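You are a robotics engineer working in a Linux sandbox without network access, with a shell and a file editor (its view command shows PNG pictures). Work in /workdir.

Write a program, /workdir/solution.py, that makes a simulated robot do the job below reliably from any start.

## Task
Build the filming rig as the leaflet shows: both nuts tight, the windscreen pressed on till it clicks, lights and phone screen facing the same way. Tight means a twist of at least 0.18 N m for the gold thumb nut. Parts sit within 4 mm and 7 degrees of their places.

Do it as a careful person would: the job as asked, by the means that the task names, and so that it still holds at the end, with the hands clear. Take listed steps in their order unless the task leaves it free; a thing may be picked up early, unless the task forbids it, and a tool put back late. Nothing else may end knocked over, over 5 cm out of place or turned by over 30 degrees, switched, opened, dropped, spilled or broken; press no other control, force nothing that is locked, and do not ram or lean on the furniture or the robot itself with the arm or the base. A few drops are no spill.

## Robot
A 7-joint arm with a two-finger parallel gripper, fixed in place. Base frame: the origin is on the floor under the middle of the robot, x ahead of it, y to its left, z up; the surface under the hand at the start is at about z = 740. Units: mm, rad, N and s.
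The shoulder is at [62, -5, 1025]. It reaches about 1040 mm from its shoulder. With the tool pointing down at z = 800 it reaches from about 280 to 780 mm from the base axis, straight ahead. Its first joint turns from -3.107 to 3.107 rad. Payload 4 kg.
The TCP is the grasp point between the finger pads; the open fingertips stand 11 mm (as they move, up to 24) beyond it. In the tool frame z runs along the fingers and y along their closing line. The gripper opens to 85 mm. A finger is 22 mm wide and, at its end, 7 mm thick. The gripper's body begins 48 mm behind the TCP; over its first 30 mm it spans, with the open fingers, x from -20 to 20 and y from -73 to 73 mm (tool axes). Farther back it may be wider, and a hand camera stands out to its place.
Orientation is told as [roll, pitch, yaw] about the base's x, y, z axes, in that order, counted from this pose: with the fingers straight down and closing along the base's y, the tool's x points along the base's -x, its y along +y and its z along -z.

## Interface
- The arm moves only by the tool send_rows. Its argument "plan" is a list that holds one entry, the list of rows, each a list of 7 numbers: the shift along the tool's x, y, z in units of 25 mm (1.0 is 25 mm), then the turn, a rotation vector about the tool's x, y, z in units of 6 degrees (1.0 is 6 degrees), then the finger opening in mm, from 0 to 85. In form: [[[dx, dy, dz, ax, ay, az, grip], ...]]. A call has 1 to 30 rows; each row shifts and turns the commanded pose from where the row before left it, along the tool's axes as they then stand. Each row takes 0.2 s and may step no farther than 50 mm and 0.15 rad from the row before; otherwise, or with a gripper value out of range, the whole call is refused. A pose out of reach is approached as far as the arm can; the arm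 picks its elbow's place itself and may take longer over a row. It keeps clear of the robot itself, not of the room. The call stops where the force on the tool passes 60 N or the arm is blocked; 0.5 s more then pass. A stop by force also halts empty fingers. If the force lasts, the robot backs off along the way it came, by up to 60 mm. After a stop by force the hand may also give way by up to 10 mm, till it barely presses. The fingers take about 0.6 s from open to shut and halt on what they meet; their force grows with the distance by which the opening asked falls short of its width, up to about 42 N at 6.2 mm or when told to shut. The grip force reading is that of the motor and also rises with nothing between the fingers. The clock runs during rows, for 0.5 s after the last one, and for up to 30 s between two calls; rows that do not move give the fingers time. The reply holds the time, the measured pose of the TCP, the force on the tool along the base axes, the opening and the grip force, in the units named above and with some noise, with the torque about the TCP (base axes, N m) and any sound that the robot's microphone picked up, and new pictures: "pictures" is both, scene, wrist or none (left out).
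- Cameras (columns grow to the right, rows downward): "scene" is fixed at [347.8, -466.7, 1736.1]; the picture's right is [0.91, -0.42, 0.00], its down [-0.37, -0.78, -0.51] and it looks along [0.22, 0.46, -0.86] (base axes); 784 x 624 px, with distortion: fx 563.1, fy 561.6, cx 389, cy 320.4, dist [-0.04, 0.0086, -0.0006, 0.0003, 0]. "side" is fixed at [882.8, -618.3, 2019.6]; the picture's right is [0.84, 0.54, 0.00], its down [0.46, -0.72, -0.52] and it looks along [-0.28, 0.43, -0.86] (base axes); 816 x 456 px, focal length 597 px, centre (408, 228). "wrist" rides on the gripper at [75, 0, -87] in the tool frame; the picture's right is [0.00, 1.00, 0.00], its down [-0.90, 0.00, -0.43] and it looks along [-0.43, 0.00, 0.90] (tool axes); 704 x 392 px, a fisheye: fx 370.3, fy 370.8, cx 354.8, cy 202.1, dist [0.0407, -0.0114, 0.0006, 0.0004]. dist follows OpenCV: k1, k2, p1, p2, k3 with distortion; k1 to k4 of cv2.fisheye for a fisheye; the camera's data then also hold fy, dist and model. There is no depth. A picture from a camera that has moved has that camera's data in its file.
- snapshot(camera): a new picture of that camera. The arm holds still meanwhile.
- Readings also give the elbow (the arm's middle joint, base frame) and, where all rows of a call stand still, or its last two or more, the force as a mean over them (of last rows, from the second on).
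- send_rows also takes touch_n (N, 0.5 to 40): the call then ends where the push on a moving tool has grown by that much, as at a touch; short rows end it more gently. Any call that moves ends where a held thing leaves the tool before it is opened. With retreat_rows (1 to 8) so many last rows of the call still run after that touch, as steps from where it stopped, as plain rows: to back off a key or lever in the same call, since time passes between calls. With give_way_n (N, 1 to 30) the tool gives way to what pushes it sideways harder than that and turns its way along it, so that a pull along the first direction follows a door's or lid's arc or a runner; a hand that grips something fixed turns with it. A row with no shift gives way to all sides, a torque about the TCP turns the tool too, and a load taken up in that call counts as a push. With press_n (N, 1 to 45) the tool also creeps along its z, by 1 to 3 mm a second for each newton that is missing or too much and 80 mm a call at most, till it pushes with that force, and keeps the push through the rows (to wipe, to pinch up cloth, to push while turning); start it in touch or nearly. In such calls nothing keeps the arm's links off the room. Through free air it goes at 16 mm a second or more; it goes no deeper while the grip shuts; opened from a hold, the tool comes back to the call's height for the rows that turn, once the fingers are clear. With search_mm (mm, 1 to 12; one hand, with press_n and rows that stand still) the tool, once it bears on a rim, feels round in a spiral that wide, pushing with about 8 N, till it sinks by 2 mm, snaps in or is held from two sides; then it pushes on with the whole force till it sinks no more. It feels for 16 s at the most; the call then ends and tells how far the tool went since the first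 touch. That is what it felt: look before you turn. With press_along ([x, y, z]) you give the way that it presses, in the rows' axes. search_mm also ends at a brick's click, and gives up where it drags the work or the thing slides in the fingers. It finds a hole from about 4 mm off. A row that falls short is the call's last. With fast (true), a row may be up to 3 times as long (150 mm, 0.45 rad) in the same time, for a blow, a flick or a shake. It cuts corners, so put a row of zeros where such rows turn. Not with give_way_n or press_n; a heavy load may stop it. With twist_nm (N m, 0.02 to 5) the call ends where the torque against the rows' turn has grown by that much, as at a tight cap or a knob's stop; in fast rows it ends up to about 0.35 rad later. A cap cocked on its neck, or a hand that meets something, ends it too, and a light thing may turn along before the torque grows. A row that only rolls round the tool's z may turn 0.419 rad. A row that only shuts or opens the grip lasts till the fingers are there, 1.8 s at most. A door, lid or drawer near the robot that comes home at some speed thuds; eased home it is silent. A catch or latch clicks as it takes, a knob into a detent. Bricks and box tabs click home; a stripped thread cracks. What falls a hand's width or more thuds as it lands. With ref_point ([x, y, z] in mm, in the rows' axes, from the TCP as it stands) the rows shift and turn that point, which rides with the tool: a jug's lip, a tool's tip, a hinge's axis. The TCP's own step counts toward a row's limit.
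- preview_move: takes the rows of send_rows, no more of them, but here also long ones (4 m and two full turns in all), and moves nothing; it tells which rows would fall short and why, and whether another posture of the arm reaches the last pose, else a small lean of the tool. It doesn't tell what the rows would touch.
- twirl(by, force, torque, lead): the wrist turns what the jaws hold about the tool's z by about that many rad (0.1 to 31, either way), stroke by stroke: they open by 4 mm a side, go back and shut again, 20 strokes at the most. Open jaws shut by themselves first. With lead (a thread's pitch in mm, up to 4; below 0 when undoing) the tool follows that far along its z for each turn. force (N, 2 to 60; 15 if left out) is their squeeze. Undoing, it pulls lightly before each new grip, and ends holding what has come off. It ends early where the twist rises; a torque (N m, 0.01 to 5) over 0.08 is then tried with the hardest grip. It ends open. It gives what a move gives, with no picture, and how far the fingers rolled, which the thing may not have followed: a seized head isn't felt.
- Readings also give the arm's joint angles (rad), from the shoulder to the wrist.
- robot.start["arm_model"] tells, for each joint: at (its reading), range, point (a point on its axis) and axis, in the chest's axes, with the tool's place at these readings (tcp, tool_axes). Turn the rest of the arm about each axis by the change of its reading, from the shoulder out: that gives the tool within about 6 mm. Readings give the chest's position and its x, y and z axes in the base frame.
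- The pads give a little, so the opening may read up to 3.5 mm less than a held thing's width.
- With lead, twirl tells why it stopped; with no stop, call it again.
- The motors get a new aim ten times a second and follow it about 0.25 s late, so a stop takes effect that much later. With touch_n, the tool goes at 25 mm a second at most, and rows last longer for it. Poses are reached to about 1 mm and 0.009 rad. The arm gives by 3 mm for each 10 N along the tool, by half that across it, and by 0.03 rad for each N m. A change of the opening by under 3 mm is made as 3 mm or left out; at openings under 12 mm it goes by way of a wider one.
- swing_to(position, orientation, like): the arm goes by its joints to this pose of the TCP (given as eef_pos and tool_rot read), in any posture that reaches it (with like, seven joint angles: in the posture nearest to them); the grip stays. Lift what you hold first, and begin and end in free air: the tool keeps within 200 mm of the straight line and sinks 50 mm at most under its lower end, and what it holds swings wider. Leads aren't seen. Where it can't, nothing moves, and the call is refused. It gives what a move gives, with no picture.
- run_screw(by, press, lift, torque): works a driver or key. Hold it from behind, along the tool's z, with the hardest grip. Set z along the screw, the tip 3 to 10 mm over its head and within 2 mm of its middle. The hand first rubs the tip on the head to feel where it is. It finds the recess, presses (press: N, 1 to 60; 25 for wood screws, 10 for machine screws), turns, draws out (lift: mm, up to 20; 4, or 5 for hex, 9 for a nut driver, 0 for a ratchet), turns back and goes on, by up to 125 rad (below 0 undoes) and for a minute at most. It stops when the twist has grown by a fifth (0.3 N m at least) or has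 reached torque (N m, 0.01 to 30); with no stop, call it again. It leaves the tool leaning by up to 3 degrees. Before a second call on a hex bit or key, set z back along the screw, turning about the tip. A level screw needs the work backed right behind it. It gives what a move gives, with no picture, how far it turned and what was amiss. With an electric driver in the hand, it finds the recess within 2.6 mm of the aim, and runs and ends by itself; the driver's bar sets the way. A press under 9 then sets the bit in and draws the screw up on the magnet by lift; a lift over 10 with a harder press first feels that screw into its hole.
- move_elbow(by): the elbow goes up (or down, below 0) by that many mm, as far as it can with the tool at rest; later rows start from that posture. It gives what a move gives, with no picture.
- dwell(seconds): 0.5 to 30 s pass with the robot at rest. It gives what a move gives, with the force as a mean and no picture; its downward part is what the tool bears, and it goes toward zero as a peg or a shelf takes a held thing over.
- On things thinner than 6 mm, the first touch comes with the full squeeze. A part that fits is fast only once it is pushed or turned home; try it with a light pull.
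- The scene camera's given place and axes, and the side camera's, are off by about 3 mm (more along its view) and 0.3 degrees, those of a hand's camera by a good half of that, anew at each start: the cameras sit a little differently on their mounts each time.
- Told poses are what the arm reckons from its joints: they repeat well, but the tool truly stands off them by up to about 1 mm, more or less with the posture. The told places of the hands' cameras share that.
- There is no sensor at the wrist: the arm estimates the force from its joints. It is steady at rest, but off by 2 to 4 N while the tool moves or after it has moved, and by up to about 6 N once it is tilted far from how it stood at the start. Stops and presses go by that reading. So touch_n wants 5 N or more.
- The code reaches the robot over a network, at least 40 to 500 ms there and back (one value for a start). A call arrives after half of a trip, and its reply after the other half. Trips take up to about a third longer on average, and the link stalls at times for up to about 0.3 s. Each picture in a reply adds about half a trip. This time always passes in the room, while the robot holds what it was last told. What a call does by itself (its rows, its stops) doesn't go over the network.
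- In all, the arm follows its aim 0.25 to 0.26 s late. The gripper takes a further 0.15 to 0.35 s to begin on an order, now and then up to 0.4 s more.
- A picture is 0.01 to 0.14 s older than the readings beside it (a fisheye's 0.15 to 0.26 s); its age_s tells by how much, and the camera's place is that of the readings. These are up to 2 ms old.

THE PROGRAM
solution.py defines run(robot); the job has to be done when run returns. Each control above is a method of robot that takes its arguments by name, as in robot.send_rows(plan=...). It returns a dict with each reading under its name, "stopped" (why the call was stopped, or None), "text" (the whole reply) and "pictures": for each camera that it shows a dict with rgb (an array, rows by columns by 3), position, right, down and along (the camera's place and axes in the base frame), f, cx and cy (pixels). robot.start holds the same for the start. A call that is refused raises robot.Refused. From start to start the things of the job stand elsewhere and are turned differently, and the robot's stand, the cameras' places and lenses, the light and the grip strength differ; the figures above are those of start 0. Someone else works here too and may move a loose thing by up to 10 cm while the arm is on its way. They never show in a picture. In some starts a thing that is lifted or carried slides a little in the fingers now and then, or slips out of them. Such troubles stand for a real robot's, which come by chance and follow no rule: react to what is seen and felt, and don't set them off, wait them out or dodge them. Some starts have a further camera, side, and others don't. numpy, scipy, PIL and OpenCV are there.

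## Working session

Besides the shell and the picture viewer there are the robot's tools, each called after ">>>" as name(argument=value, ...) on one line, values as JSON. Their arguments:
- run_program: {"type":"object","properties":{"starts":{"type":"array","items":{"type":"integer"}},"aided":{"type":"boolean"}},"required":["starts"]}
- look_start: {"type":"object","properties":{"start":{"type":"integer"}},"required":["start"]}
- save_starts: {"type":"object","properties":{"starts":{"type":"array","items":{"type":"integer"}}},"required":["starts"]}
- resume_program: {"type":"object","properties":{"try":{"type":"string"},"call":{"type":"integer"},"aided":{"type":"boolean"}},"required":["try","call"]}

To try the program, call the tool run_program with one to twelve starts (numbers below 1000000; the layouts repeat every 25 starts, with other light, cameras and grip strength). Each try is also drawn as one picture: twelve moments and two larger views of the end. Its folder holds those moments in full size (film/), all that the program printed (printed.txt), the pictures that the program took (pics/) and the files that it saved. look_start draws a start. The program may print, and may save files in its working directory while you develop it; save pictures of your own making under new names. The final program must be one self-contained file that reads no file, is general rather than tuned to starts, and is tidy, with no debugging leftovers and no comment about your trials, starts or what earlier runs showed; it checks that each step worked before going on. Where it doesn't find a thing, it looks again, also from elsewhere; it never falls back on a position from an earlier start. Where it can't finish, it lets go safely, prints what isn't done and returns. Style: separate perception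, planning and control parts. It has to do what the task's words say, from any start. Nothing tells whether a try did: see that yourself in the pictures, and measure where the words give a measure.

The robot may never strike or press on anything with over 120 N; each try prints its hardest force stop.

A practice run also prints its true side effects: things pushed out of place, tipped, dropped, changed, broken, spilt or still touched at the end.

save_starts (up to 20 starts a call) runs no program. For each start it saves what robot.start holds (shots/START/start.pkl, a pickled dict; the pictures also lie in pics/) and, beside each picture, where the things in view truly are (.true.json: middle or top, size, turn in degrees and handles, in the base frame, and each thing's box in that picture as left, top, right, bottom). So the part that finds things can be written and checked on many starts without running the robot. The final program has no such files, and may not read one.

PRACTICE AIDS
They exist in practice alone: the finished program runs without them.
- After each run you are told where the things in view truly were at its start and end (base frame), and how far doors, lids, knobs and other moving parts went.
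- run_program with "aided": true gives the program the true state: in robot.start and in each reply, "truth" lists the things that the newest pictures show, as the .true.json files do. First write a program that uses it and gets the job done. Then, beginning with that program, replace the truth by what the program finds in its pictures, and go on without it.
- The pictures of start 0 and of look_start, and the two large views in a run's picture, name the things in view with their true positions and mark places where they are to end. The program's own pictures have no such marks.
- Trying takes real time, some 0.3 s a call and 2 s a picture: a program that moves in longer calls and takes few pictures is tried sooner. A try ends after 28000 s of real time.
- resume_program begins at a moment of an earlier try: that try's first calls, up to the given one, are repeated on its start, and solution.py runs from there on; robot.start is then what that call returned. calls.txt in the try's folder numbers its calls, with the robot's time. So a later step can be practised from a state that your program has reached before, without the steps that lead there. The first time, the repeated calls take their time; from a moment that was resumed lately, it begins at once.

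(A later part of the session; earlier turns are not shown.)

```bash
cd /workdir; cat src/30_camera.py src/40_finding.py
```

```text
# =====================================================================================
# Perception: pictures, and fitting the shapes' lines to their edges
# =====================================================================================

# Hue and its leeway in degrees, range of saturation, range of brightness against the table's.
COLOURS = {
    'pink': (342, 18, (0.08, 0.9), (0, 9)), 'blue': (217, 16, (0.25, 2), (0, 9)), 'red': (3, 11, (0.35, 2), (0, 9)),
    'yellow': (50, 14, (0.3, 2), (0, 9)), 'orange': (23, 12, (0.42, 2), (0, 9)), 'wood': (33, 12, (0.13, 0.9), (0, 9)),
    'purple': (270, 25, (0.15, 2), (0.3, 9)), 'copper': (16, 18, (0.1, 2), (0, 9)), 'gold': (46, 13, (0.13, 2), (0, 9)),
    'white': (0, 999, (-1, 0.15), (0.9, 9)), 'paper': (0, 999, (-1, 0.2), (1.05, 9)),
    'grey': (0, 999, (-1, 0.25), (-1, 9)), 'dark': (0, 999, (-1, 2), (-1, 0.7)), 'dusk': (0, 999, (-1, 0.35), (-1, 0.9)),
    'any': (0, 999, (-1, 2), (-1, 9)),
}


def camera_frame(picture):
    u, _, vt = np.linalg.svd(np.array([picture[k] for k in ('right', 'down', 'along')], float).T)
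    return pose(picture['position'], u @ vt)


class View:
    """One picture with its camera; a picture of the hand camera also knows where the hand stood."""

    def __init__(self, picture, tool=None, opening=None, load=None):
        self.rgb = np.ascontiguousarray(picture['rgb'], np.uint8)
        self.told = camera_frame(picture)
        self.frame = self.told
        self.focal = np.array([picture['f'], picture.get('fy', picture['f'])], float)
        self.middle = np.array([picture['cx'], picture['cy']], float) - PIXEL_MIDDLE
        self.dist = np.array(picture.get('dist', np.zeros(5)), float)
        self.fisheye = picture.get('model') == 'fisheye'
        self.size = np.array(self.rgb.shape[1::-1])
        self.tool, self.opening, self.load = tool, opening, load or Solids()
        self.cache = {}

    @property
    def eye(self):
        return self.frame[:3, 3]

    def correct(self, mount_error):
        self.frame = self.told @ mount_error
        self.cache.pop('hand', None)

    def set_load(self, solids):
        self.load = solids
        self.cache.pop('hand', None)

    def from_hand(self, squash=1.0):
        """The same picture with the tool frame as its world, in which the load is narrower by this factor."""
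        view = copy.copy(self)
        view.frame, view.tool = inv(self.tool) @ self.frame, np.eye(4)
        view.cache = {'hand': view.silhouette(finger_shape(self.opening).solids, 1)}
        view.focal = self.focal * (squash, 1)
        return view

    def project(self, points):
        q = (np.asarray(points, float) - self.eye) @ self.frame[:3, :3]
        k = self.dist
        if self.fisheye:
            radius = np.maximum(np.hypot(q[..., 0], q[..., 1]), 1e-9)
            angle = np.minimum(np.arctan2(radius, q[..., 2]), 1.5)
            s = angle ** 2
            flat = q[..., :2] * (angle * (1 + s * (k[0] + s * (k[1] + s * (k[2] + s * k[3])))) / radius)[..., None]
        else:
            flat = np.clip(q[..., :2] / np.maximum(q[..., 2:], 1e-3), -2, 2)
            x, y = flat[..., 0], flat[..., 1]
            s = x * x + y * y
            gain = 1 + s * (k[0] + s * (k[1] + s * k[4]))
            flat = np.stack([x * gain + 2 * k[2] * x * y + k[3] * (s + 2 * x * x),
                             y * gain + k[2] * (s + 2 * y * y) + 2 * k[3] * x * y], -1)
        return flat * self.focal + self.middle

    def rays(self, pixels):
        flat = ((np.asarray(pixels, float) - self.middle) / self.focal).reshape(-1, 1, 2)
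        undistort = cv2.fisheye.undistortPoints if self.fisheye else cv2.undistortPoints
        flat = undistort(flat, np.eye(3), self.dist).reshape(-1, 2)
        return unit(np.column_stack([flat, np.ones(len(flat))])) @ self.frame[:3, :3].T

    def on_level(self, pixels, z):
        rays = self.rays(pixels)
        return self.eye + rays * ((z - self.eye[2]) / np.minimum(rays[:, 2:], -1e-3))

    def inside(self, pixels, border=3):
        return ((pixels >= border) & (pixels <= self.size - 1 - border)).all(-1)

    def flow(self, points):
        """The points' pixels, and the pixels' derivatives (n x 2 x 3) by the points."""
        pixels = self.project(points[:, None] + np.vstack([np.zeros(3), 0.01 * np.eye(3)]))
        return pixels[:, 0], (pixels[:, 1:] - pixels[:, :1]).transpose(0, 2, 1) / 0.01

    def open_at(self, pixels):
        """Which pixels are in the picture and not covered by the hand."""
        return self.inside(pixels) & (lookup(self.hand_mask(), pixels) == 0)

    def shows(self, points, others=None):
        """Which points are in the picture and hidden neither by the hand nor by the other solids."""
        seen = self.open_at(self.project(points))
        if others is not None and len(others) and seen.any():
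            seen[seen] = ~others.crossed(self.eye, points[seen]).any(1)
        return seen

    def silhouette(self, solids, grow=0):
        mask = np.zeros(self.rgb.shape[:2], np.uint8)
        signs = np.array(list(itertools.product((-1, 0, 1), repeat=3)))
        for centre, rot, half, corner in zip(solids.centre, solids.rot, solids.half, solids.corner):
            cut = 0.6 * corner
            points = np.vstack([signs * (half - cut * X), signs * (half - cut * Y)]) @ rot.T + centre
            points = points[(points - self.eye) @ self.frame[:3, 2] > 5]
            if len(points) > 2:
                cv2.fillConvexPoly(mask, cv2.convexHull(np.rint(self.project(points)).astype(np.int32)), 1)
        return cv2.dilate(mask, disc(grow)) if grow else mask

    def hand_mask(self):
        if 'hand' not in self.cache:
            self.cache['hand'] = (self.silhouette(finger_shape(self.opening).solids.moved(self.tool), 5)
                                  | self.silhouette(self.load.moved(self.tool), 4))
        return self.cache['hand']

    def tones(self):
        """Lightness and two colour differences, lightly smoothed."""
        if 'tones' not in self.cache:
            r, g, b = cv2.GaussianBlur(self.rgb.astype(np.float32), (0, 0), 0.6).transpose(2, 0, 1)
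            self.cache['tones'] = np.dstack([(r + 2 * g + b) / 4, 0.6 * (r - g), 0.6 * ((r + g) / 2 - b)])
        return self.cache['tones']

    def likeness(self, colour):
        """How much each pixel looks like the colour (0..1), with the grey table as the reference."""
        if colour.startswith('not '):
            return 1 - self.likeness(colour[4:])
        if 'hsv' not in self.cache:
            rgb = cv2.GaussianBlur(self.rgb.astype(np.float32), (0, 0), 0.8) + 4
            some = rgb[::4, ::4][self.hand_mask()[::4, ::4] == 0]
            plain = some[(np.ptp(some, axis=1) < 0.2 * some.max(1)) & (some.max(1) > 50)]
            grey = np.median(plain, axis=0) if len(plain) > 200 else np.full(3, 150, np.float32)
            self.cache['hsv'] = cv2.cvtColor(rgb / grey, cv2.COLOR_RGB2HSV)
            self.cache['glare'] = np.clip((np.median(rgb, axis=2) - 235) / 25, 0, 0.6)
            self.cache['bleach'] = np.clip((rgb.max(2) - 215) / 70, 0, 0.6)
        if colour not in self.cache:
            hue, saturation, value = self.cache['hsv'].transpose(2, 0, 1)
            middle, width, (pale, rich), (dim, bright) = COLOURS[colour]
            pale = pale * (1 - self.cache['bleach'])
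            terms = [(width - np.abs((hue - middle + 180) % 360 - 180)) / 8, (saturation - pale) / 0.08,
                     (rich - saturation) / 0.08, (value - dim) / 0.25, (bright - value) / 0.25]
            least, most = self.cache['glare'] if bright > 1 else 0, 0.75 if colour in ('grey', 'any') else 1
            self.cache[colour] = np.clip(np.minimum.reduce(terms) + 0.5, least, most).astype(np.float16)
        return self.cache[colour]

    def ridges(self):
        """How clearly each pixel lies on a sharp edge (0..1), across the columns and across the rows."""
        layers = []
        for dx, dy in ((1, 0), (0, 1)):
            power = (cv2.Sobel(self.tones(), -1, dx, dy) ** 2).sum(2) / 64
            near, wide = (np.ones((1 + n * dy, 1 + n * dx), np.uint8) for n in (2, 6))
            layers.append((power - cv2.erode(power, wide)) / (cv2.dilate(power, near) + 6))
        return np.dstack(layers)

    def edges_across(self, pixels, normals, reach):
        """Strength of the edges on a line through each pixel; gives the offsets and a row of strengths each."""
        offsets = np.arange(-reach - 1.5, reach + 1.6, 0.5)
        along = normals[:, ::-1] * (1, -1)
        grid = (pixels[:, None, None] + normals[:, None, None] * offsets[:, None]
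                + along[:, None, None] * np.array([-2.0, -1, 0, 1, 2])[:, None, None]).astype(np.float32)
        tones = cv2.remap(self.tones(), grid.reshape(len(pixels), -1, 2), None, cv2.INTER_LINEAR,
                          borderMode=cv2.BORDER_REPLICATE).reshape(len(pixels), 5, -1, 3).mean(1)
        return offsets[2:-2], norm(tones[:, 4:] + tones[:, 3:-1] - tones[:, 1:-3] - tones[:, :-4]) / 3


def disc(radius):
    return cv2.getStructuringElement(cv2.MORPH_ELLIPSE, (2 * radius + 1, 2 * radius + 1))


def lookup(image, pixels):
    index = np.rint(pixels).astype(int)
    return image[np.clip(index[..., 1], 0, image.shape[0] - 1), np.clip(index[..., 0], 0, image.shape[1] - 1)]


@dataclass
class Matches:
    """Line samples of a shape, paired with the picture's edges."""
    points: np.ndarray     # in the base frame
    slope: np.ndarray      # pixels across the line for each mm that the point moves
    gap: np.ndarray        # pixels from the line to the edge
    weight: np.ndarray     # of the line
    trust: np.ndarray      # 0..1, of the edge
    number: np.ndarray


def match_edges(view, shape, frame, reach, others=None, own_hand=False):
    """Looks up to `reach` pixels to both sides of each visible line for its edge."""
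    points, along, _, weight, number = shape.contours(apply(inv(frame), view.eye))
    points, along = apply(frame, points), along @ frame[:3, :3].T
    keep = view.inside(view.project(points)) if own_hand else view.shows(points, others)
    keep &= norm(np.cross(unit(points - view.eye), along)) > 0.25
    if keep.sum() < 4:
        return None
    points, along, weight, number = points[keep], along[keep], weight[keep], number[keep]
    pixels, flow = view.flow(points)
    run = np.einsum('nij,nj->ni', flow, along)
    normals = unit(run[:, ::-1] * (-1, 1))
    offsets, strength = view.edges_across(pixels, normals, reach)
    before, here, after = strength[:, :-2], strength[:, 1:-1], strength[:, 2:]
    trust = np.clip((here - 1.5) / 4, 0, 1) * (here >= before) * (here > after)
    best = (trust * here ** 0.3 * np.exp(-1.5 * (offsets[1:-1] / reach) ** 2)).argmax(1)
    rows = np.arange(len(best))
    before, here, after = before[rows, best], here[rows, best], after[rows, best]
    gap = offsets[1:-1][best] + np.clip(0.25 * (after - before) / np.maximum(2 * here - before - after, 1e-6), -0.5, 0.5)
    weight = weight * np.minimum(norm(run) * shape.step / 4, 1)
    return Matches(points, np.einsum('ni,nij->nj', normals, flow), gap, weight, trust[rows, best], number)


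def twist_columns(matches, pivot):
    return np.hstack([matches.slope, np.cross(matches.points - pivot, matches.slope)])


def twisted(frame, twist, pivot):
    return shifted(turned_about(frame, twist[3:], pivot), twist[:3])


def robust_step(columns, gap, weight, scale, stiffness, strain):
    """Least squares that discounts outliers, with springs (stiffness) that are already strained."""
    step = np.zeros(columns.shape[1])
    for softness in (2, 1.4, 1, 1):
        w = weight / (1 + ((gap - columns @ step) / (scale * softness)) ** 2) ** 2
        normal = columns.T @ (columns * w[:, None]) + stiffness
        step = np.linalg.solve(normal, columns.T @ (w * gap) - stiffness @ strain)
    return step, normal


def springs(shift, angle, rot=np.eye(3)):
    """Stiffness for a pose that may be off by these mm and radians along the axes of rot."""
    out = np.zeros((6, 6))
    out[:3, :3] = rot @ np.diag(np.broadcast_to(shift, 3) ** -2.0) @ rot.T
    out[3:, 3:] = rot @ np.diag(np.broadcast_to(angle, 3) ** -2.0) @ rot.T
    return out


@dataclass
class Fit:
    frame: np.ndarray
    score: float = 0.0      # share of the visible lines that lie on edges
    amount: float = 0.0     # how much line was visible
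    normal: np.ndarray = None
    colour: float = 0.0     # share of the visible surface that has its colour


def rating(fit):
    return fit.score * fit.colour * fit.amount / (fit.amount + 6)


def fit_pose(shape, frame, views, stiffness, reaches=(6, 4, 2.5, 2), others=None, anchor=None, middle=None):
    """Moves a shape until its lines lie on the edges of the views; springs tie its middle to the anchor pose."""
    middle = shape.solids.centre.mean(0) if middle is None else middle
    anchor = frame if anchor is None else anchor
    fit = Fit(frame)
    for reach in reaches:
        found = [m for m in (match_edges(v, shape, frame, reach, others) for v in views) if m]
        if not found:
            return Fit(frame)
        pivot = apply(frame, middle)
        columns = np.vstack([twist_columns(m, pivot) for m in found])
        gap, weight, trust = (np.concatenate([getattr(m, k) for m in found]) for k in ('gap', 'weight', 'trust'))
        strain = np.concatenate([pivot - apply(anchor, middle), rotvec_of(frame[:3, :3] @ anchor[:3, :3].T)])
        step, normal = robust_step(columns, gap, weight * trust, 0.4 * reach, stiffness, strain)
        frame = twisted(frame, step, pivot)
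        hits = trust * np.exp(-0.5 * ((gap - columns @ step) / 0.8) ** 2)
        fit = Fit(frame, (weight * hits).sum() / weight.sum(), weight.sum(), normal)
    return fit



# =====================================================================================
# Perception: finding things
# =====================================================================================

LYING = springs((30, 30, 0.4), (0.002, 0.002, 0.5))
LOOSE = springs(15, 0.3)
STORED = springs((3, 3, 0.6), (0.02, 0.02, 0.04))


class Field:
    """Views laid over one another on level planes: edges and colours add up in the plane where they truly lie."""

    def __init__(self, views, low, high, cell, known):
        self.views, self.low, self.cell = views, np.asarray(low[:2], float), cell
        self.shape = tuple(4 * np.ceil((high[:2] - self.low) / (4 * cell)).astype(int))
        self.usable, self.tones, self.levels = [], [], {}
        for view in views:
            usable = 1 - np.maximum(view.hand_mask(), view.silhouette(known, 1))
            self.usable.append(np.pad(usable[3:-3, 3:-3], 3))
            blur = 0.4 * cell * view.focal[0] / (view.eye[2] - TABLE_Z)
            self.tones.append(cv2.GaussianBlur(view.tones(), (0, 0), blur))

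    def places(self, cells):
        return self.low + (np.asarray(cells) + 0.5) * self.cell

    def average(self, z, images, convert=lambda image: image):
        blocks = np.stack(np.meshgrid(*(np.arange(1.5, n, 4) for n in self.shape), indexing='ij'), -1)
        points = np.dstack([self.places(blocks), np.full(blocks.shape[:2], z)])
        total, count = 0, 0.25
        for view, usable, image in zip(self.views, self.usable, images):
            steep = (view.eye[2] - z) / norm(points - view.eye)
            grid = cv2.resize(np.dstack([view.project(points), steep]).astype(np.float32), self.shape[::-1])
            pixels = np.ascontiguousarray(grid[..., :2])
            weight = cv2.remap(usable, pixels, None, cv2.INTER_NEAREST) * np.maximum(grid[..., 2], 0)
            flat = cv2.remap(image, pixels, None, cv2.INTER_LINEAR, borderMode=cv2.BORDER_REPLICATE)
            total, count = total + weight * convert(flat), count + weight
        return total / count

    def edges(self, z):
        if z not in self.levels:
            sharp = self.average(z, self.tones, edge_directions)
            soft = cv2.GaussianBlur(np.dstack([sharp.real, sharp.imag]).astype(np.float32), (3, 3), 0.7)
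            self.levels[z] = soft.view(np.complex64).ravel()
        return self.levels[z]

    def colour(self, name, z):
        return self.average(z, [view.likeness(name).astype(np.float32) for view in self.views])


def edge_directions(tones):
    """Edges as complex numbers: the angle is twice that of the gradient, the size nears 1 for a clear edge."""
    gradient = (cv2.Sobel(tones, -1, 0, 1) + 1j * cv2.Sobel(tones, -1, 1, 0)) / 8
    doubled = gradient[..., 0] ** 2 + gradient[..., 1] ** 2 + gradient[..., 2] ** 2
    return doubled / (np.abs(doubled) + 9)


def level_lines(kind, frame, count=90):
    """Samples of the nearly level lines that a thing shows from above: points, directions and weights."""
    eyes = [(TABLE_Z + 450) * Z + 200 * heading(a) for a in spread(0, 2 * math.pi, 1.3)]
    seen = [kind.shape.contours(apply(inv(frame), eye)) for eye in eyes]
    points, along, weight = (np.concatenate([s[i] for s in seen]) for i in (0, 1, 3))
    along = along @ frame[:3, :3].T
    weight = weight * (np.abs(along[:, 2]) < 0.85)
    bearing = np.rint(np.arctan2(along[:, 1], along[:, 0]) / (math.pi / 4)).astype(int) % 4
    weight /= np.sqrt(np.bincount(bearing, weight)[bearing] + 1)
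    chosen = np.random.default_rng(0).choice(len(points), count, p=weight / weight.sum())
    return apply(frame, points[chosen]), along[chosen]


def top_patch(kind, frame):
    """The main colour that a thing shows from above, and samples of where it has it."""
    top = kind.normals @ frame[2, :3] > 0.5
    names, counts = np.unique(kind.paint[top], return_counts=True)
    colour = names[(counts * (names != 'any')).argmax()]
    skin = apply(frame, kind.skin[top & (kind.paint == colour)])
    return colour, skin[np.random.default_rng(0).integers(len(skin), size=30)]


def lying_guesses(kind, frame, plane, allowed):
    """Shifts and turns a thing, which rests at the origin, over the field; yields where its lines and colour agree best."""
    points, along = level_lines(kind, frame)
    levels = TABLE_Z + 2.5 * plane.cell * np.rint((points[:, 2] - TABLE_Z) / (2.5 * plane.cell))
    colour, patch = top_patch(kind, frame)
    tint = plane.colour(colour, patch[:, 2].mean())
    radius = int(norm(np.vstack([points, patch])[:, :2]).max() / plane.cell) + 2
    cells = np.mgrid[radius:plane.shape[0] - radius, radius:plane.shape[1] - radius].reshape(2, -1).T
    cells = cells[cells.sum(1) % 2 == 0]
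    busy = np.abs(plane.edges(np.sort(levels)[len(levels) // 2])).reshape(plane.shape)
    for sign, reach in ((tint, radius // 2), (busy, radius)):
        cells = cells[cv2.dilate(sign, np.ones((2 * reach + 1,) * 2, np.uint8))[tuple(cells.T)] > 0.2]
    cells = cells[allowed(plane.places(cells))]
    if not len(cells):
        return
    flat = cells @ (plane.shape[1], 1)
    span = 2 * math.pi / (kind.turns or 1e3) if abs(frame[2, 2]) > 0.99 else 2 * math.pi
    yaws = spread(0, span, min(0.2, 1.7 / radius))
    scores = np.zeros((len(yaws), len(cells)), np.float32)
    for score, yaw in zip(scores, yaws):
        rot = turn(yaw * Z)[:2, :2]
        lines, spots = (np.rint(p[:, :2] @ rot.T / plane.cell).astype(int) @ (plane.shape[1], 1) for p in (points, patch))
        wanted = (-np.exp(-2j * (np.arctan2(along[:, 1], along[:, 0]) + yaw))).astype(np.complex64)
        for z in np.unique(levels):
            score += (wanted[levels == z] @ plane.edges(z).take(lines[levels == z, None] + flat)).real
        score *= tint.take(spots[:, None] + flat).mean(0) / len(points)
    for _ in range(60):
        row, column = np.unravel_index(scores.argmax(), scores.shape)
        yield scores[row, column], pose((*plane.places(cells[column]), 0), turn(yaws[row] * Z)) @ frame
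        apart = np.abs((yaws - yaws[row] + span / 2) % span - span / 2)
        scores[np.ix_(apart < 0.5, norm(cells - cells[column]) < max(4, 0.15 * radius))] = -1


def colour_agreement(kind, frame, views, others):
    """How well the visible surface has its colours (0..1); each colour counts about alike."""
    found = {}
    pick = np.random.default_rng(0).permutation(len(kind.skin))[:500]
    skin, normals, paint = kind.skin[pick], kind.normals[pick], kind.paint[pick]
    for view in views:
        eye = apply(inv(frame), view.eye)
        seen = (unit(eye - skin) * normals).sum(1) > 0.25
        seen[seen] = view.shows(apply(frame, skin[seen]), others)
        if seen.any():
            seen[seen] = ~kind.shape.solids.crossed(eye, skin[seen] + 1.5 * normals[seen]).any(1)
        for colour in np.unique(paint[seen]):
            pixels = view.project(apply(frame, skin[seen & (paint == colour)]))
            found.setdefault(colour, []).extend(lookup(view.likeness(colour), pixels).astype(float))
    weights = [math.sqrt(len(values)) for values in found.values()]
    return float(np.average([np.mean(v) for v in found.values()], weights=weights)) if found else 0.0


def best_views(kind, frame, views, others, count):
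    points = apply(frame, kind.skin[::max(1, len(kind.skin) // 25)])
    worth = [view.shows(points, others).mean() / norm(points.mean(0) - view.eye) for view in views]
    return [views[i] for i in np.argsort(worth)[::-1][:count] if worth[i] > 0]


def examine(kind, frame, views, others, stiffness, reaches=(6, 4, 2.5, 2), anchor=None, middle=None):
    """Fits a thing from a guessed pose on, and rates the result by its edges and colours."""
    others = others.near(apply(frame, kind.middle), kind.radius + 150)
    views = best_views(kind, frame, views, others, 8 if kind.radius > 250 else 4)
    fit = fit_pose(kind.shape, frame, views, stiffness, reaches, others, anchor, middle)
    fit.colour = colour_agreement(kind, fit.frame, views, others)
    return fit


def polished(kind, fit, views, others, stiffness, nudge=4.0):
    """A line may have caught the edge beside its own: tries again from poses close by, as long as that helps."""
    for _ in range(3):
        frame, rot = fit.frame, fit.frame[:3, :3]
        lengthwise = unit(rot[:, (kind.size * norm(rot[:2].T)).argmax()] * (1, 1, 0))
        ways = [far * way for way in (lengthwise, np.cross(Z, lengthwise)) for far in ((1, 2.5, 4) if kind.large else (1,))]
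        starts = [shifted(frame, side * nudge * way) for way in ways for side in (1, -1)]
        starts += [turned_about(frame, side * 1.5 * nudge / kind.radius * Z, apply(frame, kind.middle)) for side in (1, -1)]
        before = rating(fit)
        fit = max([fit] + [examine(kind, start, views, others, stiffness, (5, 4, 3, 2), frame) for start in starts], key=rating)
        if rating(fit) < before + 0.03:
            break
    return fit


def can_lie(kind, frame, others, play, propped):
    """Whether a thing could lie at this frame, within this play: it is not in the other solids,
    and if it is propped up, it is against one of them and not in the table."""
    points = apply(frame, np.vstack([kind.skin[::3], kind.shape.solids.centre]))
    gap = others.near(apply(frame, kind.middle), kind.radius + 2 * play).distances(points).min(initial=math.inf)
    return gap > -play and (not propped or (gap < 2 * play and points[:, 2].min() > TABLE_Z - play))


def right_way_up(kind, fit, views, others, bias=0.0):
    """Turns a fit end over end if the part's marks show that; `bias` is the evidence that it takes."""
    def evidence(frame):
        seen = fit_pose(marks, frame, views, springs(0.3 if kind is NUT else 1, 0.01), (2, 2), others)
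        return (seen.score - 0.3) * seen.amount + 0.5 * frame[2, 2]

    if kind not in MARKS or not fit.amount:
        return fit
    axis, marks = MARKS[kind]
    flipped = turned_about(fit.frame, math.pi * fit.frame[:3, :3] @ axis, apply(fit.frame, kind.middle))
    return replace(fit, frame=flipped) if evidence(flipped) > evidence(fit.frame) + bias else fit


def search(kind, plane, others, allowed, propped=False):
    """The best fit of a thing that lies somewhere in the field: on the table, or propped up by something."""
    downs = kind.downs + kind.perches
    rests = [kind.resting(down) for down in downs]
    if propped:
        rests = [shifted(frame, 20 * Z) for frame in rests]
        rests += [kind.resting(turn(swing_between(-Z, unit(down))) @ (slope * way - Z)) for down in downs
                  for way in (X, Y, -X, -Y) for slope in ((0.3,) if len(kind.downs) > 2 else (0.3, 0.75))]
    guesses = [itertools.islice((guess for guess in lying_guesses(kind, rest, plane, allowed)
                                 if can_lie(kind, guess[1], others, 9 if propped else 6, propped)), 10) for rest in rests]
    ranked = sorted(((score * 0.95 ** rank, frame) for some in guesses for rank, (score, frame) in enumerate(some)),
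                    key=lambda guess: -guess[0])
    fits, stiffness = [], LOOSE if propped else LYING
    for score, frame in ranked[:30 if propped else 14]:
        if score > 0.35 * ranked[0][0]:
            reach = 2 * plane.cell * max(v.focal[0] / norm(v.eye - frame[:3, 3]) for v in plane.views)
            fit = examine(kind, frame, plane.views, others, stiffness, (max(reach, 5), max(reach / 2, 4), 3, 2, 2))
            if can_lie(kind, fit.frame, others, 4, propped):
                fits.append(fit)
    better = [polished(kind, fit, plane.views, others, stiffness) for fit in sorted(fits, key=rating)[-2:]]
    fits += [fit for fit in better if can_lie(kind, fit.frame, others, 5, propped)]
    if fits and kind in (RING_LIGHT, PHONE):
        fits.append(examine(kind, max(fits, key=rating).frame @ HALF_TURN, plane.views, others, stiffness, (3, 2)))
    return right_way_up(kind, max(fits, key=rating, default=Fit(np.eye(4))), plane.views, others)


def calibrate_fixed(view, things):
    """How a fixed camera truly sits against its told place: it must see the things where they have been found."""
    shape = Shape(4)
    for thing in things:
        shape.join(thing.kind.shape, thing.frame)
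    fit = fit_pose(shape, np.eye(4), [view], springs(4, 0.005), (9, 7, 5, 4, 3, 2, 2), middle=view.eye)
    return inv(fit.frame @ view.told) @ view.told


def calibrate(views, things=()):
    """How the hand camera truly sits against its told place: the finger pads must be where the hand has them,
    and the things (which are refitted) must be at the same place in all views."""
    ties = [springs(2.0, 0.005)] + [springs((30, 30, 0.7), (0.0005, 0.0005, 0.5))] * len(things)
    strain = np.zeros((len(ties), 6))
    for reach in (4, 3, 2, 2) if things else (9, 6, 4, 3, 2):
        found = []
        for view in views:
            error = inv(view.told) @ view.frame
            strain[0] = *error[:3, 3], *rotvec_of(error[:3, :3])
            seen = [match_edges(view, finger_shape(view.opening), view.tool, reach, own_hand=True)]
            seen += [match_edges(view, thing.kind.shape, thing.frame, reach) for thing in things]
            for index, m in enumerate(seen):
                if m:
                    columns = np.zeros((len(m.gap), len(ties), 6))
                    columns[:, 0] = -(twist_columns(m, view.eye).reshape(-1, 3) @ view.frame[:3, :3]).reshape(-1, 6)
                    if index:
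                        columns[:, index] = twist_columns(m, things[index - 1].frame[:3, 3])
                    found.append((columns.reshape(len(m.gap), -1), m.gap, m.weight * m.trust * (1 if index else 0.2)))
        step = robust_step(*map(np.concatenate, zip(*found)), 0.4 * reach, block_diag(*ties), strain.ravel())[0]
        strain += step.reshape(-1, 6)
        for thing, twist in zip(things, step.reshape(-1, 6)[1:]):
            thing.frame = twisted(thing.frame, twist, thing.frame[:3, 3])
        for view in views:
            view.correct(pose(strain[0, :3], turn(strain[0, 3:])))
    return pose(strain[0, :3], turn(strain[0, 3:]))
```

```bash
cd /workdir; cat src/45_world.py src/47_closeup.py src/48_load.py src/50_kinematics.py
```

```text
# =====================================================================================
# Perception: the picture of the whole table
# =====================================================================================

WANTED = (BAR, PEG_BLOCK, SLOTTED_BLOCK, BASE, RING_LIGHT, POP_SHIELD, PHONE, FILTER, MICROPHONE,
          CRADLE, MOUNT, WINDSCREEN, NUT, NUT, LEAFLET, BATTERY, FILL_LIGHT)
ABSENT, PRESENT, CONVINCING, CERTAIN = 0.15, 0.25, 0.34, 0.45    # ratings of a fit


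def is_stored(thing):
    """Whether a part stands in one of the blocks."""
    return (not thing.seat and any(kind is thing.kind for kind, _, _ in STORES)
            and tilt_of(thing.frame) < 0.3 and thing.frame[2, 3] > TABLE_Z + 3)


def displacement(thing, frame):
    """How far, at the most, a thing's surface is from where it would be at this frame."""
    points = thing.kind.skin * (1 if thing.kind.turns else Z)
    return norm(apply(frame, points) - apply(thing.frame, points)).max()


@dataclass
class World:
    """The table and the things that have been found on it."""
    table: np.ndarray = None
    things: list = field(default_factory=list)
    origins: dict = field(default_factory=dict)    # where each sort of thing was first found
    caution: float = 1.0                           # the share of its usual distance that the hand keeps from things

    def copy(self):
        return replace(self, things=[replace(thing) for thing in self.things])

    def with_moved(self, thing, frame):
        """A copy in which the thing stands at this frame, and the thing's counterpart in it."""
        world = self.copy()
        twin = world.things[self.things.index(thing)]
        world.move(twin, frame)
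        return world, twin

    def loose(self, kind):
        return [thing for thing in self.all(kind) if not thing.seat]

    def open_seats(self):
        return [seat for seat in SEATS if not any(thing.seat is seat for thing in self.things)]

    def all(self, kind):
        return [thing for thing in self.things if thing.kind is kind]

    def the(self, kind):
        return self.all(kind)[0]

    def missing(self):
        return [kind for i, kind in enumerate(WANTED) if WANTED[:i + 1].count(kind) > len(self.all(kind))]

    def lacks_parts(self):
        return any(kind.holds or kind is BASE for kind in self.missing())

    def solids(self, *left_out):
        return Solids.union([thing.solids for thing in self.things if thing not in left_out])

    def riders(self, thing):
        """What goes along when this thing is moved."""
        direct = [t for t in self.things if (t.seat.host is thing.kind if t.seat else
                                             is_stored(t) and any(s[:2] == (t.kind, thing.kind) for s in STORES))]
        return direct + [t for rider in direct for t in self.riders(rider)]

    def move(self, thing, frame):
        change = frame @ inv(thing.frame)
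        for t in (thing, *self.riders(thing)):
            t.frame = pose(apply(change, t.frame[:3, 3]), turn(rotvec_of(change[:3, :3] @ t.frame[:3, :3])))

    def ready_seats(self, kind):
        """The open seats for a part whose host is in the rig, each with its pose."""
        hosts = [thing for thing in self.things if thing.seat or thing.kind is BASE]
        return [(seat, host.frame @ pose(seat.place)) for seat in self.open_seats() if seat.kind is kind
                for host in hosts if host.kind is seat.host]

    def add(self, kind, frame):
        """Takes in a thing that has been found; a push-fit part that sits in its seat counts as part of the rig."""
        thing = Thing(kind, frame)
        self.origins.setdefault(kind, frame[:3, 3])
        for seat, home in self.ready_seats(kind):
            if seat.push and displacement(thing, kind.nearest_alike(home, frame)) < 5:
                thing = Thing(kind, home, seat)
        self.things.append(thing)

    def strike_off(self, thing):
        gone = (thing, *self.riders(thing))
        self.things = [t for t in self.things if t not in gone]

    def inset(self, places):
        """How far these places lie within the table's edges."""
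        local = (places[..., :2] - self.table[:2, 3]) @ self.table[:2, :2]
        return (TABLE.size[:2] / 2 - np.abs(local)).min(-1)

    def find_table(self, views, bearing):
        guess = SHOULDER + 600 * heading(bearing)
        plane = Field(views, guess - 1150, guess + 1150, 8, Solids())
        fit = search(TABLE, plane, Solids(), lambda places: norm(places - guess[:2]) < 400)
        if rating(fit) > 0.25:
            away = (fit.frame[:3, 3] - SHOULDER) @ fit.frame[:3, 1] > 0
            self.table = fit.frame if away else fit.frame @ HALF_TURN

    def search_berths(self, kind, views):
        """The best fit of a part among the places where the blocks or the rig hold it."""
        berths = [block.frame @ pose(place) for stored, block_kind, place in STORES if stored is kind
                  for block in self.all(block_kind)] + [home for _, home in self.ready_seats(kind)]
        frames = [berth @ pose(rot=turn(i * math.pi / 2 * Z)) for berth in berths for i in range(4 // (kind.turns or 4))]
        others = self.solids()
        return max((examine(kind, frame, views, others, STORED) for frame in frames), key=rating, default=Fit(np.eye(4)))

    def search_below(self, thing, views):
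        """The best fit of a part that has fallen straight down, onto the table or something low, without toppling."""
        kind, others = thing.kind, self.solids()
        fall = apply(thing.frame, kind.skin)[:, 2].min() - TABLE_Z
        fits = [examine(kind, shifted(thing.frame, (level - fall) * Z), views, others, LOOSE) for level in (0, 8, 15, 23)]
        fits = [polished(kind, fit, views, others, LOOSE) for fit in fits]
        return max((fit for fit in fits if can_lie(kind, fit.frame, others, 4, False)), key=rating, default=Fit(np.eye(4)))

    def search_near(self, kind, place, radius, views, *left_out):
        """The best fit of a thing round a place. The table's edges easily pass for a thing's, so fits there count less."""
        others, reach = self.solids(*left_out), radius + kind.radius + 15
        plane = Field(views, place - reach, place + reach, 4 if kind.large else 2, others)

        def allowed(places):
            return (norm(places - place[:2]) < radius) & (self.inset(places) > 0)

        def best(propped):
            fit = search(kind, plane, others, allowed, propped)
            return replace(fit, score=fit.score * (0.7 if self.inset(apply(fit.frame, kind.skin)).min() < 8 else 1))

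        lying = best(False)
        propped = lying if rating(lying) > 0.55 or kind.large else best(True)
        return propped if rating(propped) > 1.15 * rating(lying) else lying

    def search_table(self, kind, plane):
        """The best fit of a thing anywhere on the table; doubtful places are searched more closely."""
        best, tried = Fit(np.eye(4)), [SHOULDER[:2]]

        def allowed(places):
            untried = (norm(places[:, None] - tried) > 70).all(1)
            return untried & (self.inset(places) > (0.7 * kind.size[1] if kind.large else 35 * kind.stands))

        while rating(best) < CONVINCING and len(tried) < 5:
            fit = search(kind, plane, self.solids(), allowed)
            if rating(fit) > CERTAIN or not fit.amount:
                return max(best, fit, key=rating)
            place = apply(fit.frame, kind.middle)
            best = max(best, fit, self.search_near(kind, place, 70, plane.views), key=rating)
            tried.append(place[:2])
        return best

    def find_missing(self, views, kinds=WANTED, convincing=CONVINCING):
        """Searches the blocks and the whole table for what has not been found yet."""
        corners, fields = apply(self.table, TABLE.skin), {}
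        for kind in [kind for kind in self.missing() if kind in kinds]:
            fit = self.search_berths(kind, views)
            if rating(fit) < (0.85 * convincing if is_stored(Thing(kind, fit.frame)) else CERTAIN):
                cell, border = (4, 200) if kind.large else (2.5, 50)
                if cell not in fields:
                    fields[cell] = Field(views, corners.min(0) - border, corners.max(0) + border, cell, self.solids())
                fit = max(fit, self.search_table(kind, fields[cell]), key=rating)
                if rating(fit) < convincing:
                    continue
            self.add(kind, fit.frame)


def survey(views, bearing):
    """Finds the table, which lies toward the bearing, and the things on it; also gives how the hand camera sits."""
    world, mount_error = World(), calibrate(views)
    world.find_table(views, bearing)
    if world.table is not None:
        world.find_missing(views, (BAR, PEG_BLOCK, SLOTTED_BLOCK))
        mount_error = calibrate(views, world.things)
        world.find_missing(views)
    return world, mount_error

# =====================================================================================
# Perception: following things from close by
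# =====================================================================================

RESTING = springs((5, 5, 0.6), (0.002, 0.002, 0.1))
STANDING = springs((5, 5, 0.6), (0.005, 0.005, 0.03))
HOSTING = springs((1.5, 1.5, 0.5), (0.005, 0.005, 0.02))
SEATED = springs((0.8, 0.8, 4), (0.03, 0.03, 0.03))


def visible_share(thing, views, others):
    """How much of a thing the best of the views shows."""
    points = apply(thing.frame, thing.kind.skin[::max(1, len(thing.kind.skin) // 40)])
    others = others.near(thing.middle, thing.kind.radius + 150)
    return max(view.shows(points, others).mean() for view in views)


def refit(world, thing, views):
    """A new fit of a thing that should be about where it was."""
    stiffness = STANDING if thing.seat or is_stored(thing) else RESTING
    others = world.solids(thing)
    fit = examine(thing.kind, thing.frame, views, others, stiffness, (7, 4, 2.5, 2))
    if rating(fit) < 0.6:
        fit = polished(thing.kind, fit, views, others, stiffness, 2.5)
    return right_way_up(thing.kind, fit, views, others, bias=4) if tilt_of(thing.frame) > 1 else fit


def find_again(world, thing, views, doubt=CERTAIN):
    """Refits a thing; if that rates below `doubt`, it is also searched for round its place."""
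    fit = refit(world, thing, views)
    if rating(fit) < doubt and not thing.seat and not is_stored(thing):
        elsewhere = world.search_near(thing.kind, thing.middle, 140, views, thing, *world.riders(thing))
        enough = PRESENT if thing.kind.large and rating(fit) < ABSENT else CONVINCING
        if rating(elsewhere) > max(1.15 * rating(fit), enough):
            return replace(elsewhere, frame=thing.kind.nearest_alike(elsewhere.frame, thing.frame))
    return fit


def note_changes(world, views, *left_out, doubt=ABSENT):
    """Checks all that the views show well and takes note of what has been moved.
    Gives the things that were found elsewhere, and those that were not found."""
    moved, gone = [], []
    for thing in world.things:
        near = [view for view in views if norm(view.eye - thing.middle) < 600]
        in_rig = thing.seat or (thing.kind is BASE and world.riders(thing))
        if in_rig or thing in left_out or not near or visible_share(thing, near, world.solids(thing)) < 0.7:
            continue
        fit = find_again(world, thing, near, doubt)
        if rating(fit) < ABSENT:
            gone.append(thing)
        elif rating(fit) > CONVINCING and displacement(thing, fit.frame) > 8:
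            world.move(thing, fit.frame)
            moved.append(thing)
    return moved, gone


def follow_rig(world, views):
    """Finds the base again, together with all that has been fitted to it."""
    base, shape = world.the(BASE), Shape(4)
    parts = [base, *world.riders(base)]
    for part in parts:
        shape.join(part.kind.shape, inv(base.frame) @ part.frame)
    rig = Thing(Kind('rig', shape), base.frame)
    fit = find_again(World(world.table, [rig] + [t for t in world.things if t not in parts]), rig, views)
    if rating(fit) > PRESENT:
        world.move(base, BASE.nearest_alike(fit.frame, base.frame))


def fit_in_seat(world, thing, views):
    return examine(thing.kind, thing.frame, views, world.solids(thing), SEATED)


def has_fallen(world, thing, views):
    """Whether a part of the rig is plainly not in its seat, or is hardly seen there but lies near by."""
    fit = fit_in_seat(world, thing, views)
    return rating(fit) < ABSENT and (
        (fit.score < 0.14 and fit.amount > 80)
        or rating(world.search_near(thing.kind, thing.middle, 250, views, thing, *world.riders(thing))) > CONVINCING)


def stands_proud(world, thing, views):
    """Whether a part of the rig is seen to stand too high in its seat."""
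    others = world.solids(thing)
    fits = [examine(thing.kind, shifted(thing.frame, up * Z), views, others, HOSTING) for up in (0, 2, 4, 7, 10, 13, 16)]
    return max(map(rating, fits[2:])) > max(1.08 * max(map(rating, fits[:2])), PRESENT)

# =====================================================================================
# Perception: the part in the fingers
# =====================================================================================

PAD_MIDDLE = 10 * Z
GRASPED = springs((0.4, 0.15, 0.05), (0.008, 0.005, 0.012))
HELD = springs((0.4, 0.15, 0.05), (0.002, 0.005, 0.004))
SLID = springs((0.4, 0.2, 0.3), (0.006, 0.005, 0.006))
ROLLED = springs((1, 0.5, 1), 0.015)
SHOWN = springs((2, 0.2, 2), (0.006, 0.03, 0.015))
SLIDES = np.array([(x, 0, z) for x in np.linspace(-15, 15, 51) for z in range(-10, 21)])
FINE_SLIDES = np.array([(x, 0, z) for x in np.linspace(-0.4, 0.4, 5) for z in np.linspace(-0.6, 0.6, 5)])
PIVOTS = [0] + [side * angle for angle in (1.5, 3, 5, 7, 9, 12, 15, 19, 24, 30) for side in (1, -1)]
FINE_PIVOTS, ROLLS = np.linspace(-39, 39, 53), range(-30, 31)
ROLL_AXES = {MOUNT: (Z, 0 * Z), RING_LIGHT: (Y, 81 * Z)}    # of parts that are round where they are held, but not all over


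def can_roll(kind, in_hand):
    return kind in ROLL_AXES and abs(in_hand[1, :3] @ ROLL_AXES[kind][0]) < 0.7


def edge_support(shape, view, ridges, frame, slides):
    """For each slide from this pose: how much of the shape's lines lies on edges, and how much is in sight.
    A line counts by how far a slide moves it across itself."""
    points, along, _, weight, _ = shape.contours(apply(inv(frame), view.eye))
    points = apply(frame, points)
    flow = view.flow(points)[1]
    run = np.einsum('nij,nj->ni', flow, along @ frame[:3, :3].T)
    normals = unit(run[:, ::-1] * (-1, 1))
    telling = 0.04 + norm(np.einsum('ni,nij->nj', normals, flow)[:, ::2]) / 3
    pixels = view.project(points + slides[:, None]).astype(np.float32)
    weight = weight * np.minimum(norm(run) * shape.step / 4, 1) * telling * view.open_at(pixels)
    hits = (cv2.remap(ridges, pixels, None, cv2.INTER_LINEAR) * normals ** 2).sum(2)
    return (weight * (hits - 0.2)).sum(1), weight.sum(1)


def off_colour(kind, view, frame, slides):
    """For each slide from this pose: the share of a part's surface that is seen in a wrong colour."""
    eye = apply(inv(frame), view.eye)
    some = np.random.default_rng(0).permutation(len(kind.skin))[:150]
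    some = some[(unit(eye - kind.skin[some]) * kind.normals[some]).sum(1) > 0.15]
    some = some[~kind.shape.solids.crossed(eye, kind.skin[some] + 1.5 * kind.normals[some]).any(1)]
    wrong, seen = np.zeros(len(slides)), np.zeros(len(slides))
    for colour in np.unique(kind.paint[some]):
        pixels = view.project(apply(frame, kind.skin[some[kind.paint[some] == colour]]) + slides[:, None])
        wrong += ((1.0 - lookup(view.likeness(colour), pixels)) * view.open_at(pixels)).sum(1, dtype=float)
        seen += view.open_at(pixels).sum(1)
    return (wrong + 1) / (seen + 3)


def lined_up(view):
    """A fixed camera's view with the tool frame as its world, in line with the back of the nearer finger."""
    view, slides = view.from_hand(), SLIDES[norm(SLIDES) < 7]
    view.hand_mask()[:] = 0
    shape = finger_back_shape(view.opening, np.sign(view.eye[1]))
    points, normals, prisms = shape.skin(1)
    seen = normals @ unit(view.eye) > 0.7
    shades = np.log(lookup(view.tones()[..., 0], view.project(points[seen] + slides[:, None])) + 10)
    pad = np.array(shape.colours)[prisms[seen]] == 'grey'
    pattern = unit(shades - shades.mean(1, keepdims=True)) @ unit(pad - pad.mean())
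    support, amount = edge_support(shape, view, view.ridges(), np.eye(4), slides)
    slide = slides[(support / amount.max(initial=1) + 2 * pattern - 0.01 * norm(slides)).argmax()]
    view.frame = inv(fit_pose(shape, pose(slide), [view], springs((1, 0.01, 1), 1e-4), (2, 2)).frame) @ view.frame
    return view.from_hand()


class Outline:
    """A held part's lines, corrected by what a picture of the hand camera has shown of them."""

    def __init__(self, kind):
        self.kind, self.step = kind, kind.shape.step
        count = len(kind.shape.lines) + 2 * len(kind.shape.barrels)
        self.offset, self.worth = np.zeros((count, 3)), np.ones(count)

    def contours(self, eye):
        point, along, out, weight, number = self.kind.shape.contours(eye)
        return point + self.offset[number], along, out, weight * self.worth[number], number

    def in_tool_frame(self, view):
        return view.from_hand(view.opening / self.kind.size[0] if self.kind is WINDSCREEN else 1)

    def settled(self, in_hand, views, stiffness, reaches=(4, 3, 2, 2)):
        return fit_pose(self, in_hand, views, stiffness, reaches, middle=apply(inv(in_hand), PAD_MIDDLE)).frame

    def correct(self, in_hand, view):
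        found = match_edges(view, self, in_hand, 3)
        if found:
            gap = 0.6 * found.gap * found.trust / norm(found.slope) ** 2
            self.offset[found.number] = gap[:, None] * found.slope @ in_hand[:3, :3]
            self.worth *= 0.6
            self.worth[found.number] = 0.4 + 0.6 * found.trust

    def learn(self, in_hand, view):
        """Takes in the picture of the grasp; gives the part's pose in the tool frame as that shows it."""
        view = self.in_tool_frame(view)
        in_hand = self.settled(in_hand, [view], GRASPED, (6, 5, 4, 3, 2, 2))
        self.correct(in_hand, view)
        return in_hand

    def is_there(self, in_hand, view):
        return colour_agreement(self.kind, in_hand, [self.in_tool_frame(view)], None) > 0.2

    def merit(self, view, ridges, frame, slides, scale):
        """How well each slide from this pose explains a view."""
        colour_weight = 0.15 if view.fisheye else 0.8
        return edge_support(self, view, ridges, frame, slides)[0] / scale - colour_weight * off_colour(self.kind, view, frame, slides)

    def likeliest(self, in_hand, views, pivots, doubt):
        """The pose, slid and pivoted between the pads, that best explains the views; `doubt` weighs against large changes.
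        Also tells whether it is clearly better than no change."""
        sharp = [view.ridges() for view in views]
        scales = [math.sqrt(20 * edge_support(self, *pair, in_hand, SLIDES)[1].max() + 1) for pair in zip(views, sharp)]

        def merit(frame, angle, slides, ridges=sharp):
            worth = sum(self.merit(view, edges, frame, slides, scale) for view, edges, scale in zip(views, ridges, scales))
            return worth - doubt * (norm(slides) + 3 * abs(angle) ** 0.75)

        guesses = []
        for angle in pivots:
            frame = turned_about(in_hand, angle * DEG * Y, PAD_MIDDLE)
            coarse = merit(frame, angle, SLIDES)
            for _ in range(2 if angle else 8):
                slides = SLIDES[coarse.argmax()] + FINE_SLIDES
                coarse[norm(SLIDES - slides.mean(0)) < 1.5] = -np.inf
                fine = merit(frame, angle, slides)
                guesses.append((fine.max(), frame, angle, slides[[fine.argmax()]]))
        _, frame, angle, slide = max(guesses, key=lambda guess: guess[0])
        firm, lenient = self.settled(in_hand, views, HELD), [cv2.dilate(edges, disc(1)) for edges in sharp]
        return shifted(frame, slide[0]), merit(frame, angle, slide, lenient) > 1.1 * merit(firm, 0, 0 * slide, lenient) + 0.01

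    def share_on_edges(self, in_hand, view):
        support, amount = edge_support(self, view, cv2.dilate(view.ridges(), disc(1)), in_hand, np.zeros((1, 3)))
        return support[0] / (amount[0] + 1)

    def locate(self, in_hand, view):
        """Where the hand camera sees the part in the tool frame now, and whether it has slid from where it sat."""
        view = self.in_tool_frame(view)
        firm, (frame, better) = self.settled(in_hand, [view], HELD), self.likeliest(in_hand, [view], PIVOTS, 0.005)
        slid = self.settled(frame, [view], SLID)
        better = better and self.share_on_edges(slid, view) > self.share_on_edges(firm, view) + 0.075
        return slid if better else firm, better

    def rolled(self, in_hand, views):
        """The pose, rolled between the pads, that best explains the views."""
        (axis, hub), lenient = ROLL_AXES[self.kind], [cv2.dilate(view.ridges(), disc(1)) for view in views]
        return max((in_hand @ turned_about(np.eye(4), roll * DEG * axis, hub) for roll in ROLLS), key=lambda frame: sum(
            edge_support(self, view, ridges, frame, FINE_SLIDES)[0].mean() for view, ridges in zip(views, lenient)))

    def measure(self, in_hand, view, side_view):
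        """Takes in a picture of the hand camera and one from the side.
        Gives the part's pose in the tool frame, or None if the side view does not show the part."""
        views = [self.in_tool_frame(view), lined_up(side_view)]
        frame = self.likeliest(in_hand, views[1:], FINE_PIVOTS, 0.0005)[0]
        frame = self.settled(frame, views[1:], SHOWN, (3, 2, 2))
        if rating(examine(self.kind, frame, views[1:], Solids(), HELD, (2,))) < CONVINCING:
            return None
        if can_roll(self.kind, frame):
            frame = self.rolled(self.settled(frame, views, ROLLED, (8, 6, 4, 3)), views)
        frame = self.settled(frame, views, ROLLED if can_roll(self.kind, frame) else SLID, (3, 2, 2))
        self.correct(frame, views[0])
        return frame

# =====================================================================================
# Planning: the arm's postures
# =====================================================================================

UPPER_ARM, FOREARM, WRIST_TO_TCP = 420.8, 314.3, 309.5
JOINT_LOW = np.array([-2.95, -2.1, -2.95, 0.33, -2.9, 0.12, -2.85])
JOINT_HIGH = np.array([2.95, 2.1, 2.95, 2.47, 2.9, 1.97, 2.85])
FINGERS_DOWN = np.diag([-1.0, 1.0, -1.0])


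def tool_of(joints):
    """Where the tool stands at these joint angles."""
    q = joints
    upper = turn(q[0] * Z) @ turn(q[1] * Y)
    fore = upper @ turn(-q[2] * Z) @ turn(q[3] * Y)
    hand = fore @ turn(-q[4] * Z) @ turn(q[5] * Y) @ turn((math.pi - q[6]) * Z)
    return pose(SHOULDER + UPPER_ARM * upper[:, 2] + FOREARM * fore[:, 2] + WRIST_TO_TCP * hand[:, 2], hand)


def posture(tool):
    """The joint angles, with the elbow up and the wrist bent down, that give this tool pose.
    None if it is out of reach, or where the wrist would tip over to the other side."""
    x, y, z = tool[:3, 3] - WRIST_TO_TCP * tool[:3, 2] - SHOULDER
    bend = (x * x + y * y + z * z - UPPER_ARM ** 2 - FOREARM ** 2) / (2 * UPPER_ARM * FOREARM)
    if not math.cos(JOINT_HIGH[3]) < bend < math.cos(JOINT_LOW[3]) or math.hypot(x, y) < 130:
        return None
    q1, q4 = math.atan2(y, x), math.acos(bend)
    q2 = math.atan2(math.hypot(x, y), z) - math.atan2(FOREARM * math.sin(q4), UPPER_ARM + FOREARM * bend)
    m = turn(-(q2 + q4) * Y) @ turn(-q1 * Z) @ tool[:3, :3]
    q = np.array([q1, q2, 0, q4, -math.atan2(m[1, 2], m[0, 2]), math.acos(min(m[2, 2], 1)), math.atan2(m[2, 1], m[2, 0])])
    return q if ((q > JOINT_LOW) & (q < JOINT_HIGH)).all() and (m[0, 2] > 0.05 or abs(m[1, 2]) > 0.48) else None


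def strain_of(joints):
    """Grows as the joints near the ends of their ranges, and as the wrist straightens or bends outward."""
    slack = np.minimum(joints - JOINT_LOW, JOINT_HIGH - joints) / np.array([1, 1, 1, 0.4, 1.2, 0.45, 1.2])
    return float(np.maximum(1 - slack, 0) ** 2 @ (1, 1, 1, 1, 1, 2.5, 1) + 2 * max(abs(joints[4]) - 1.4, 0))


def strain_along(*tools):
    """The greatest strain on the way through these tool poses; infinite if the arm cannot go that way."""
    chain = []
    for tool in tools:
        joints = posture(tool)
        if joints is None or (chain and np.abs(joints - chain[-1]).max() > 1.0):
            return math.inf
        chain.append(joints)
    return max(map(strain_of, chain))


def blend(a, b, share):
    """The pose that lies this share of the way from a to b."""
    rotvec = rotvec_of(b[:3, :3] @ a[:3, :3].T)
    return pose(a[:3, 3] + share * (b[:3, 3] - a[:3, 3]), turn(share * rotvec) @ a[:3, :3])


def camera_stand(eye, bearing, lean):
    """The tool pose that puts the hand camera at the eye, leaning from straight down toward the bearing."""
    along = heading(bearing) * math.sin(lean) - Z * math.cos(lean)
    right = heading(bearing - math.pi / 2)
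    return pose(eye, np.array([right, np.cross(along, right), along]).T) @ inv(CAMERA_MOUNT)
```

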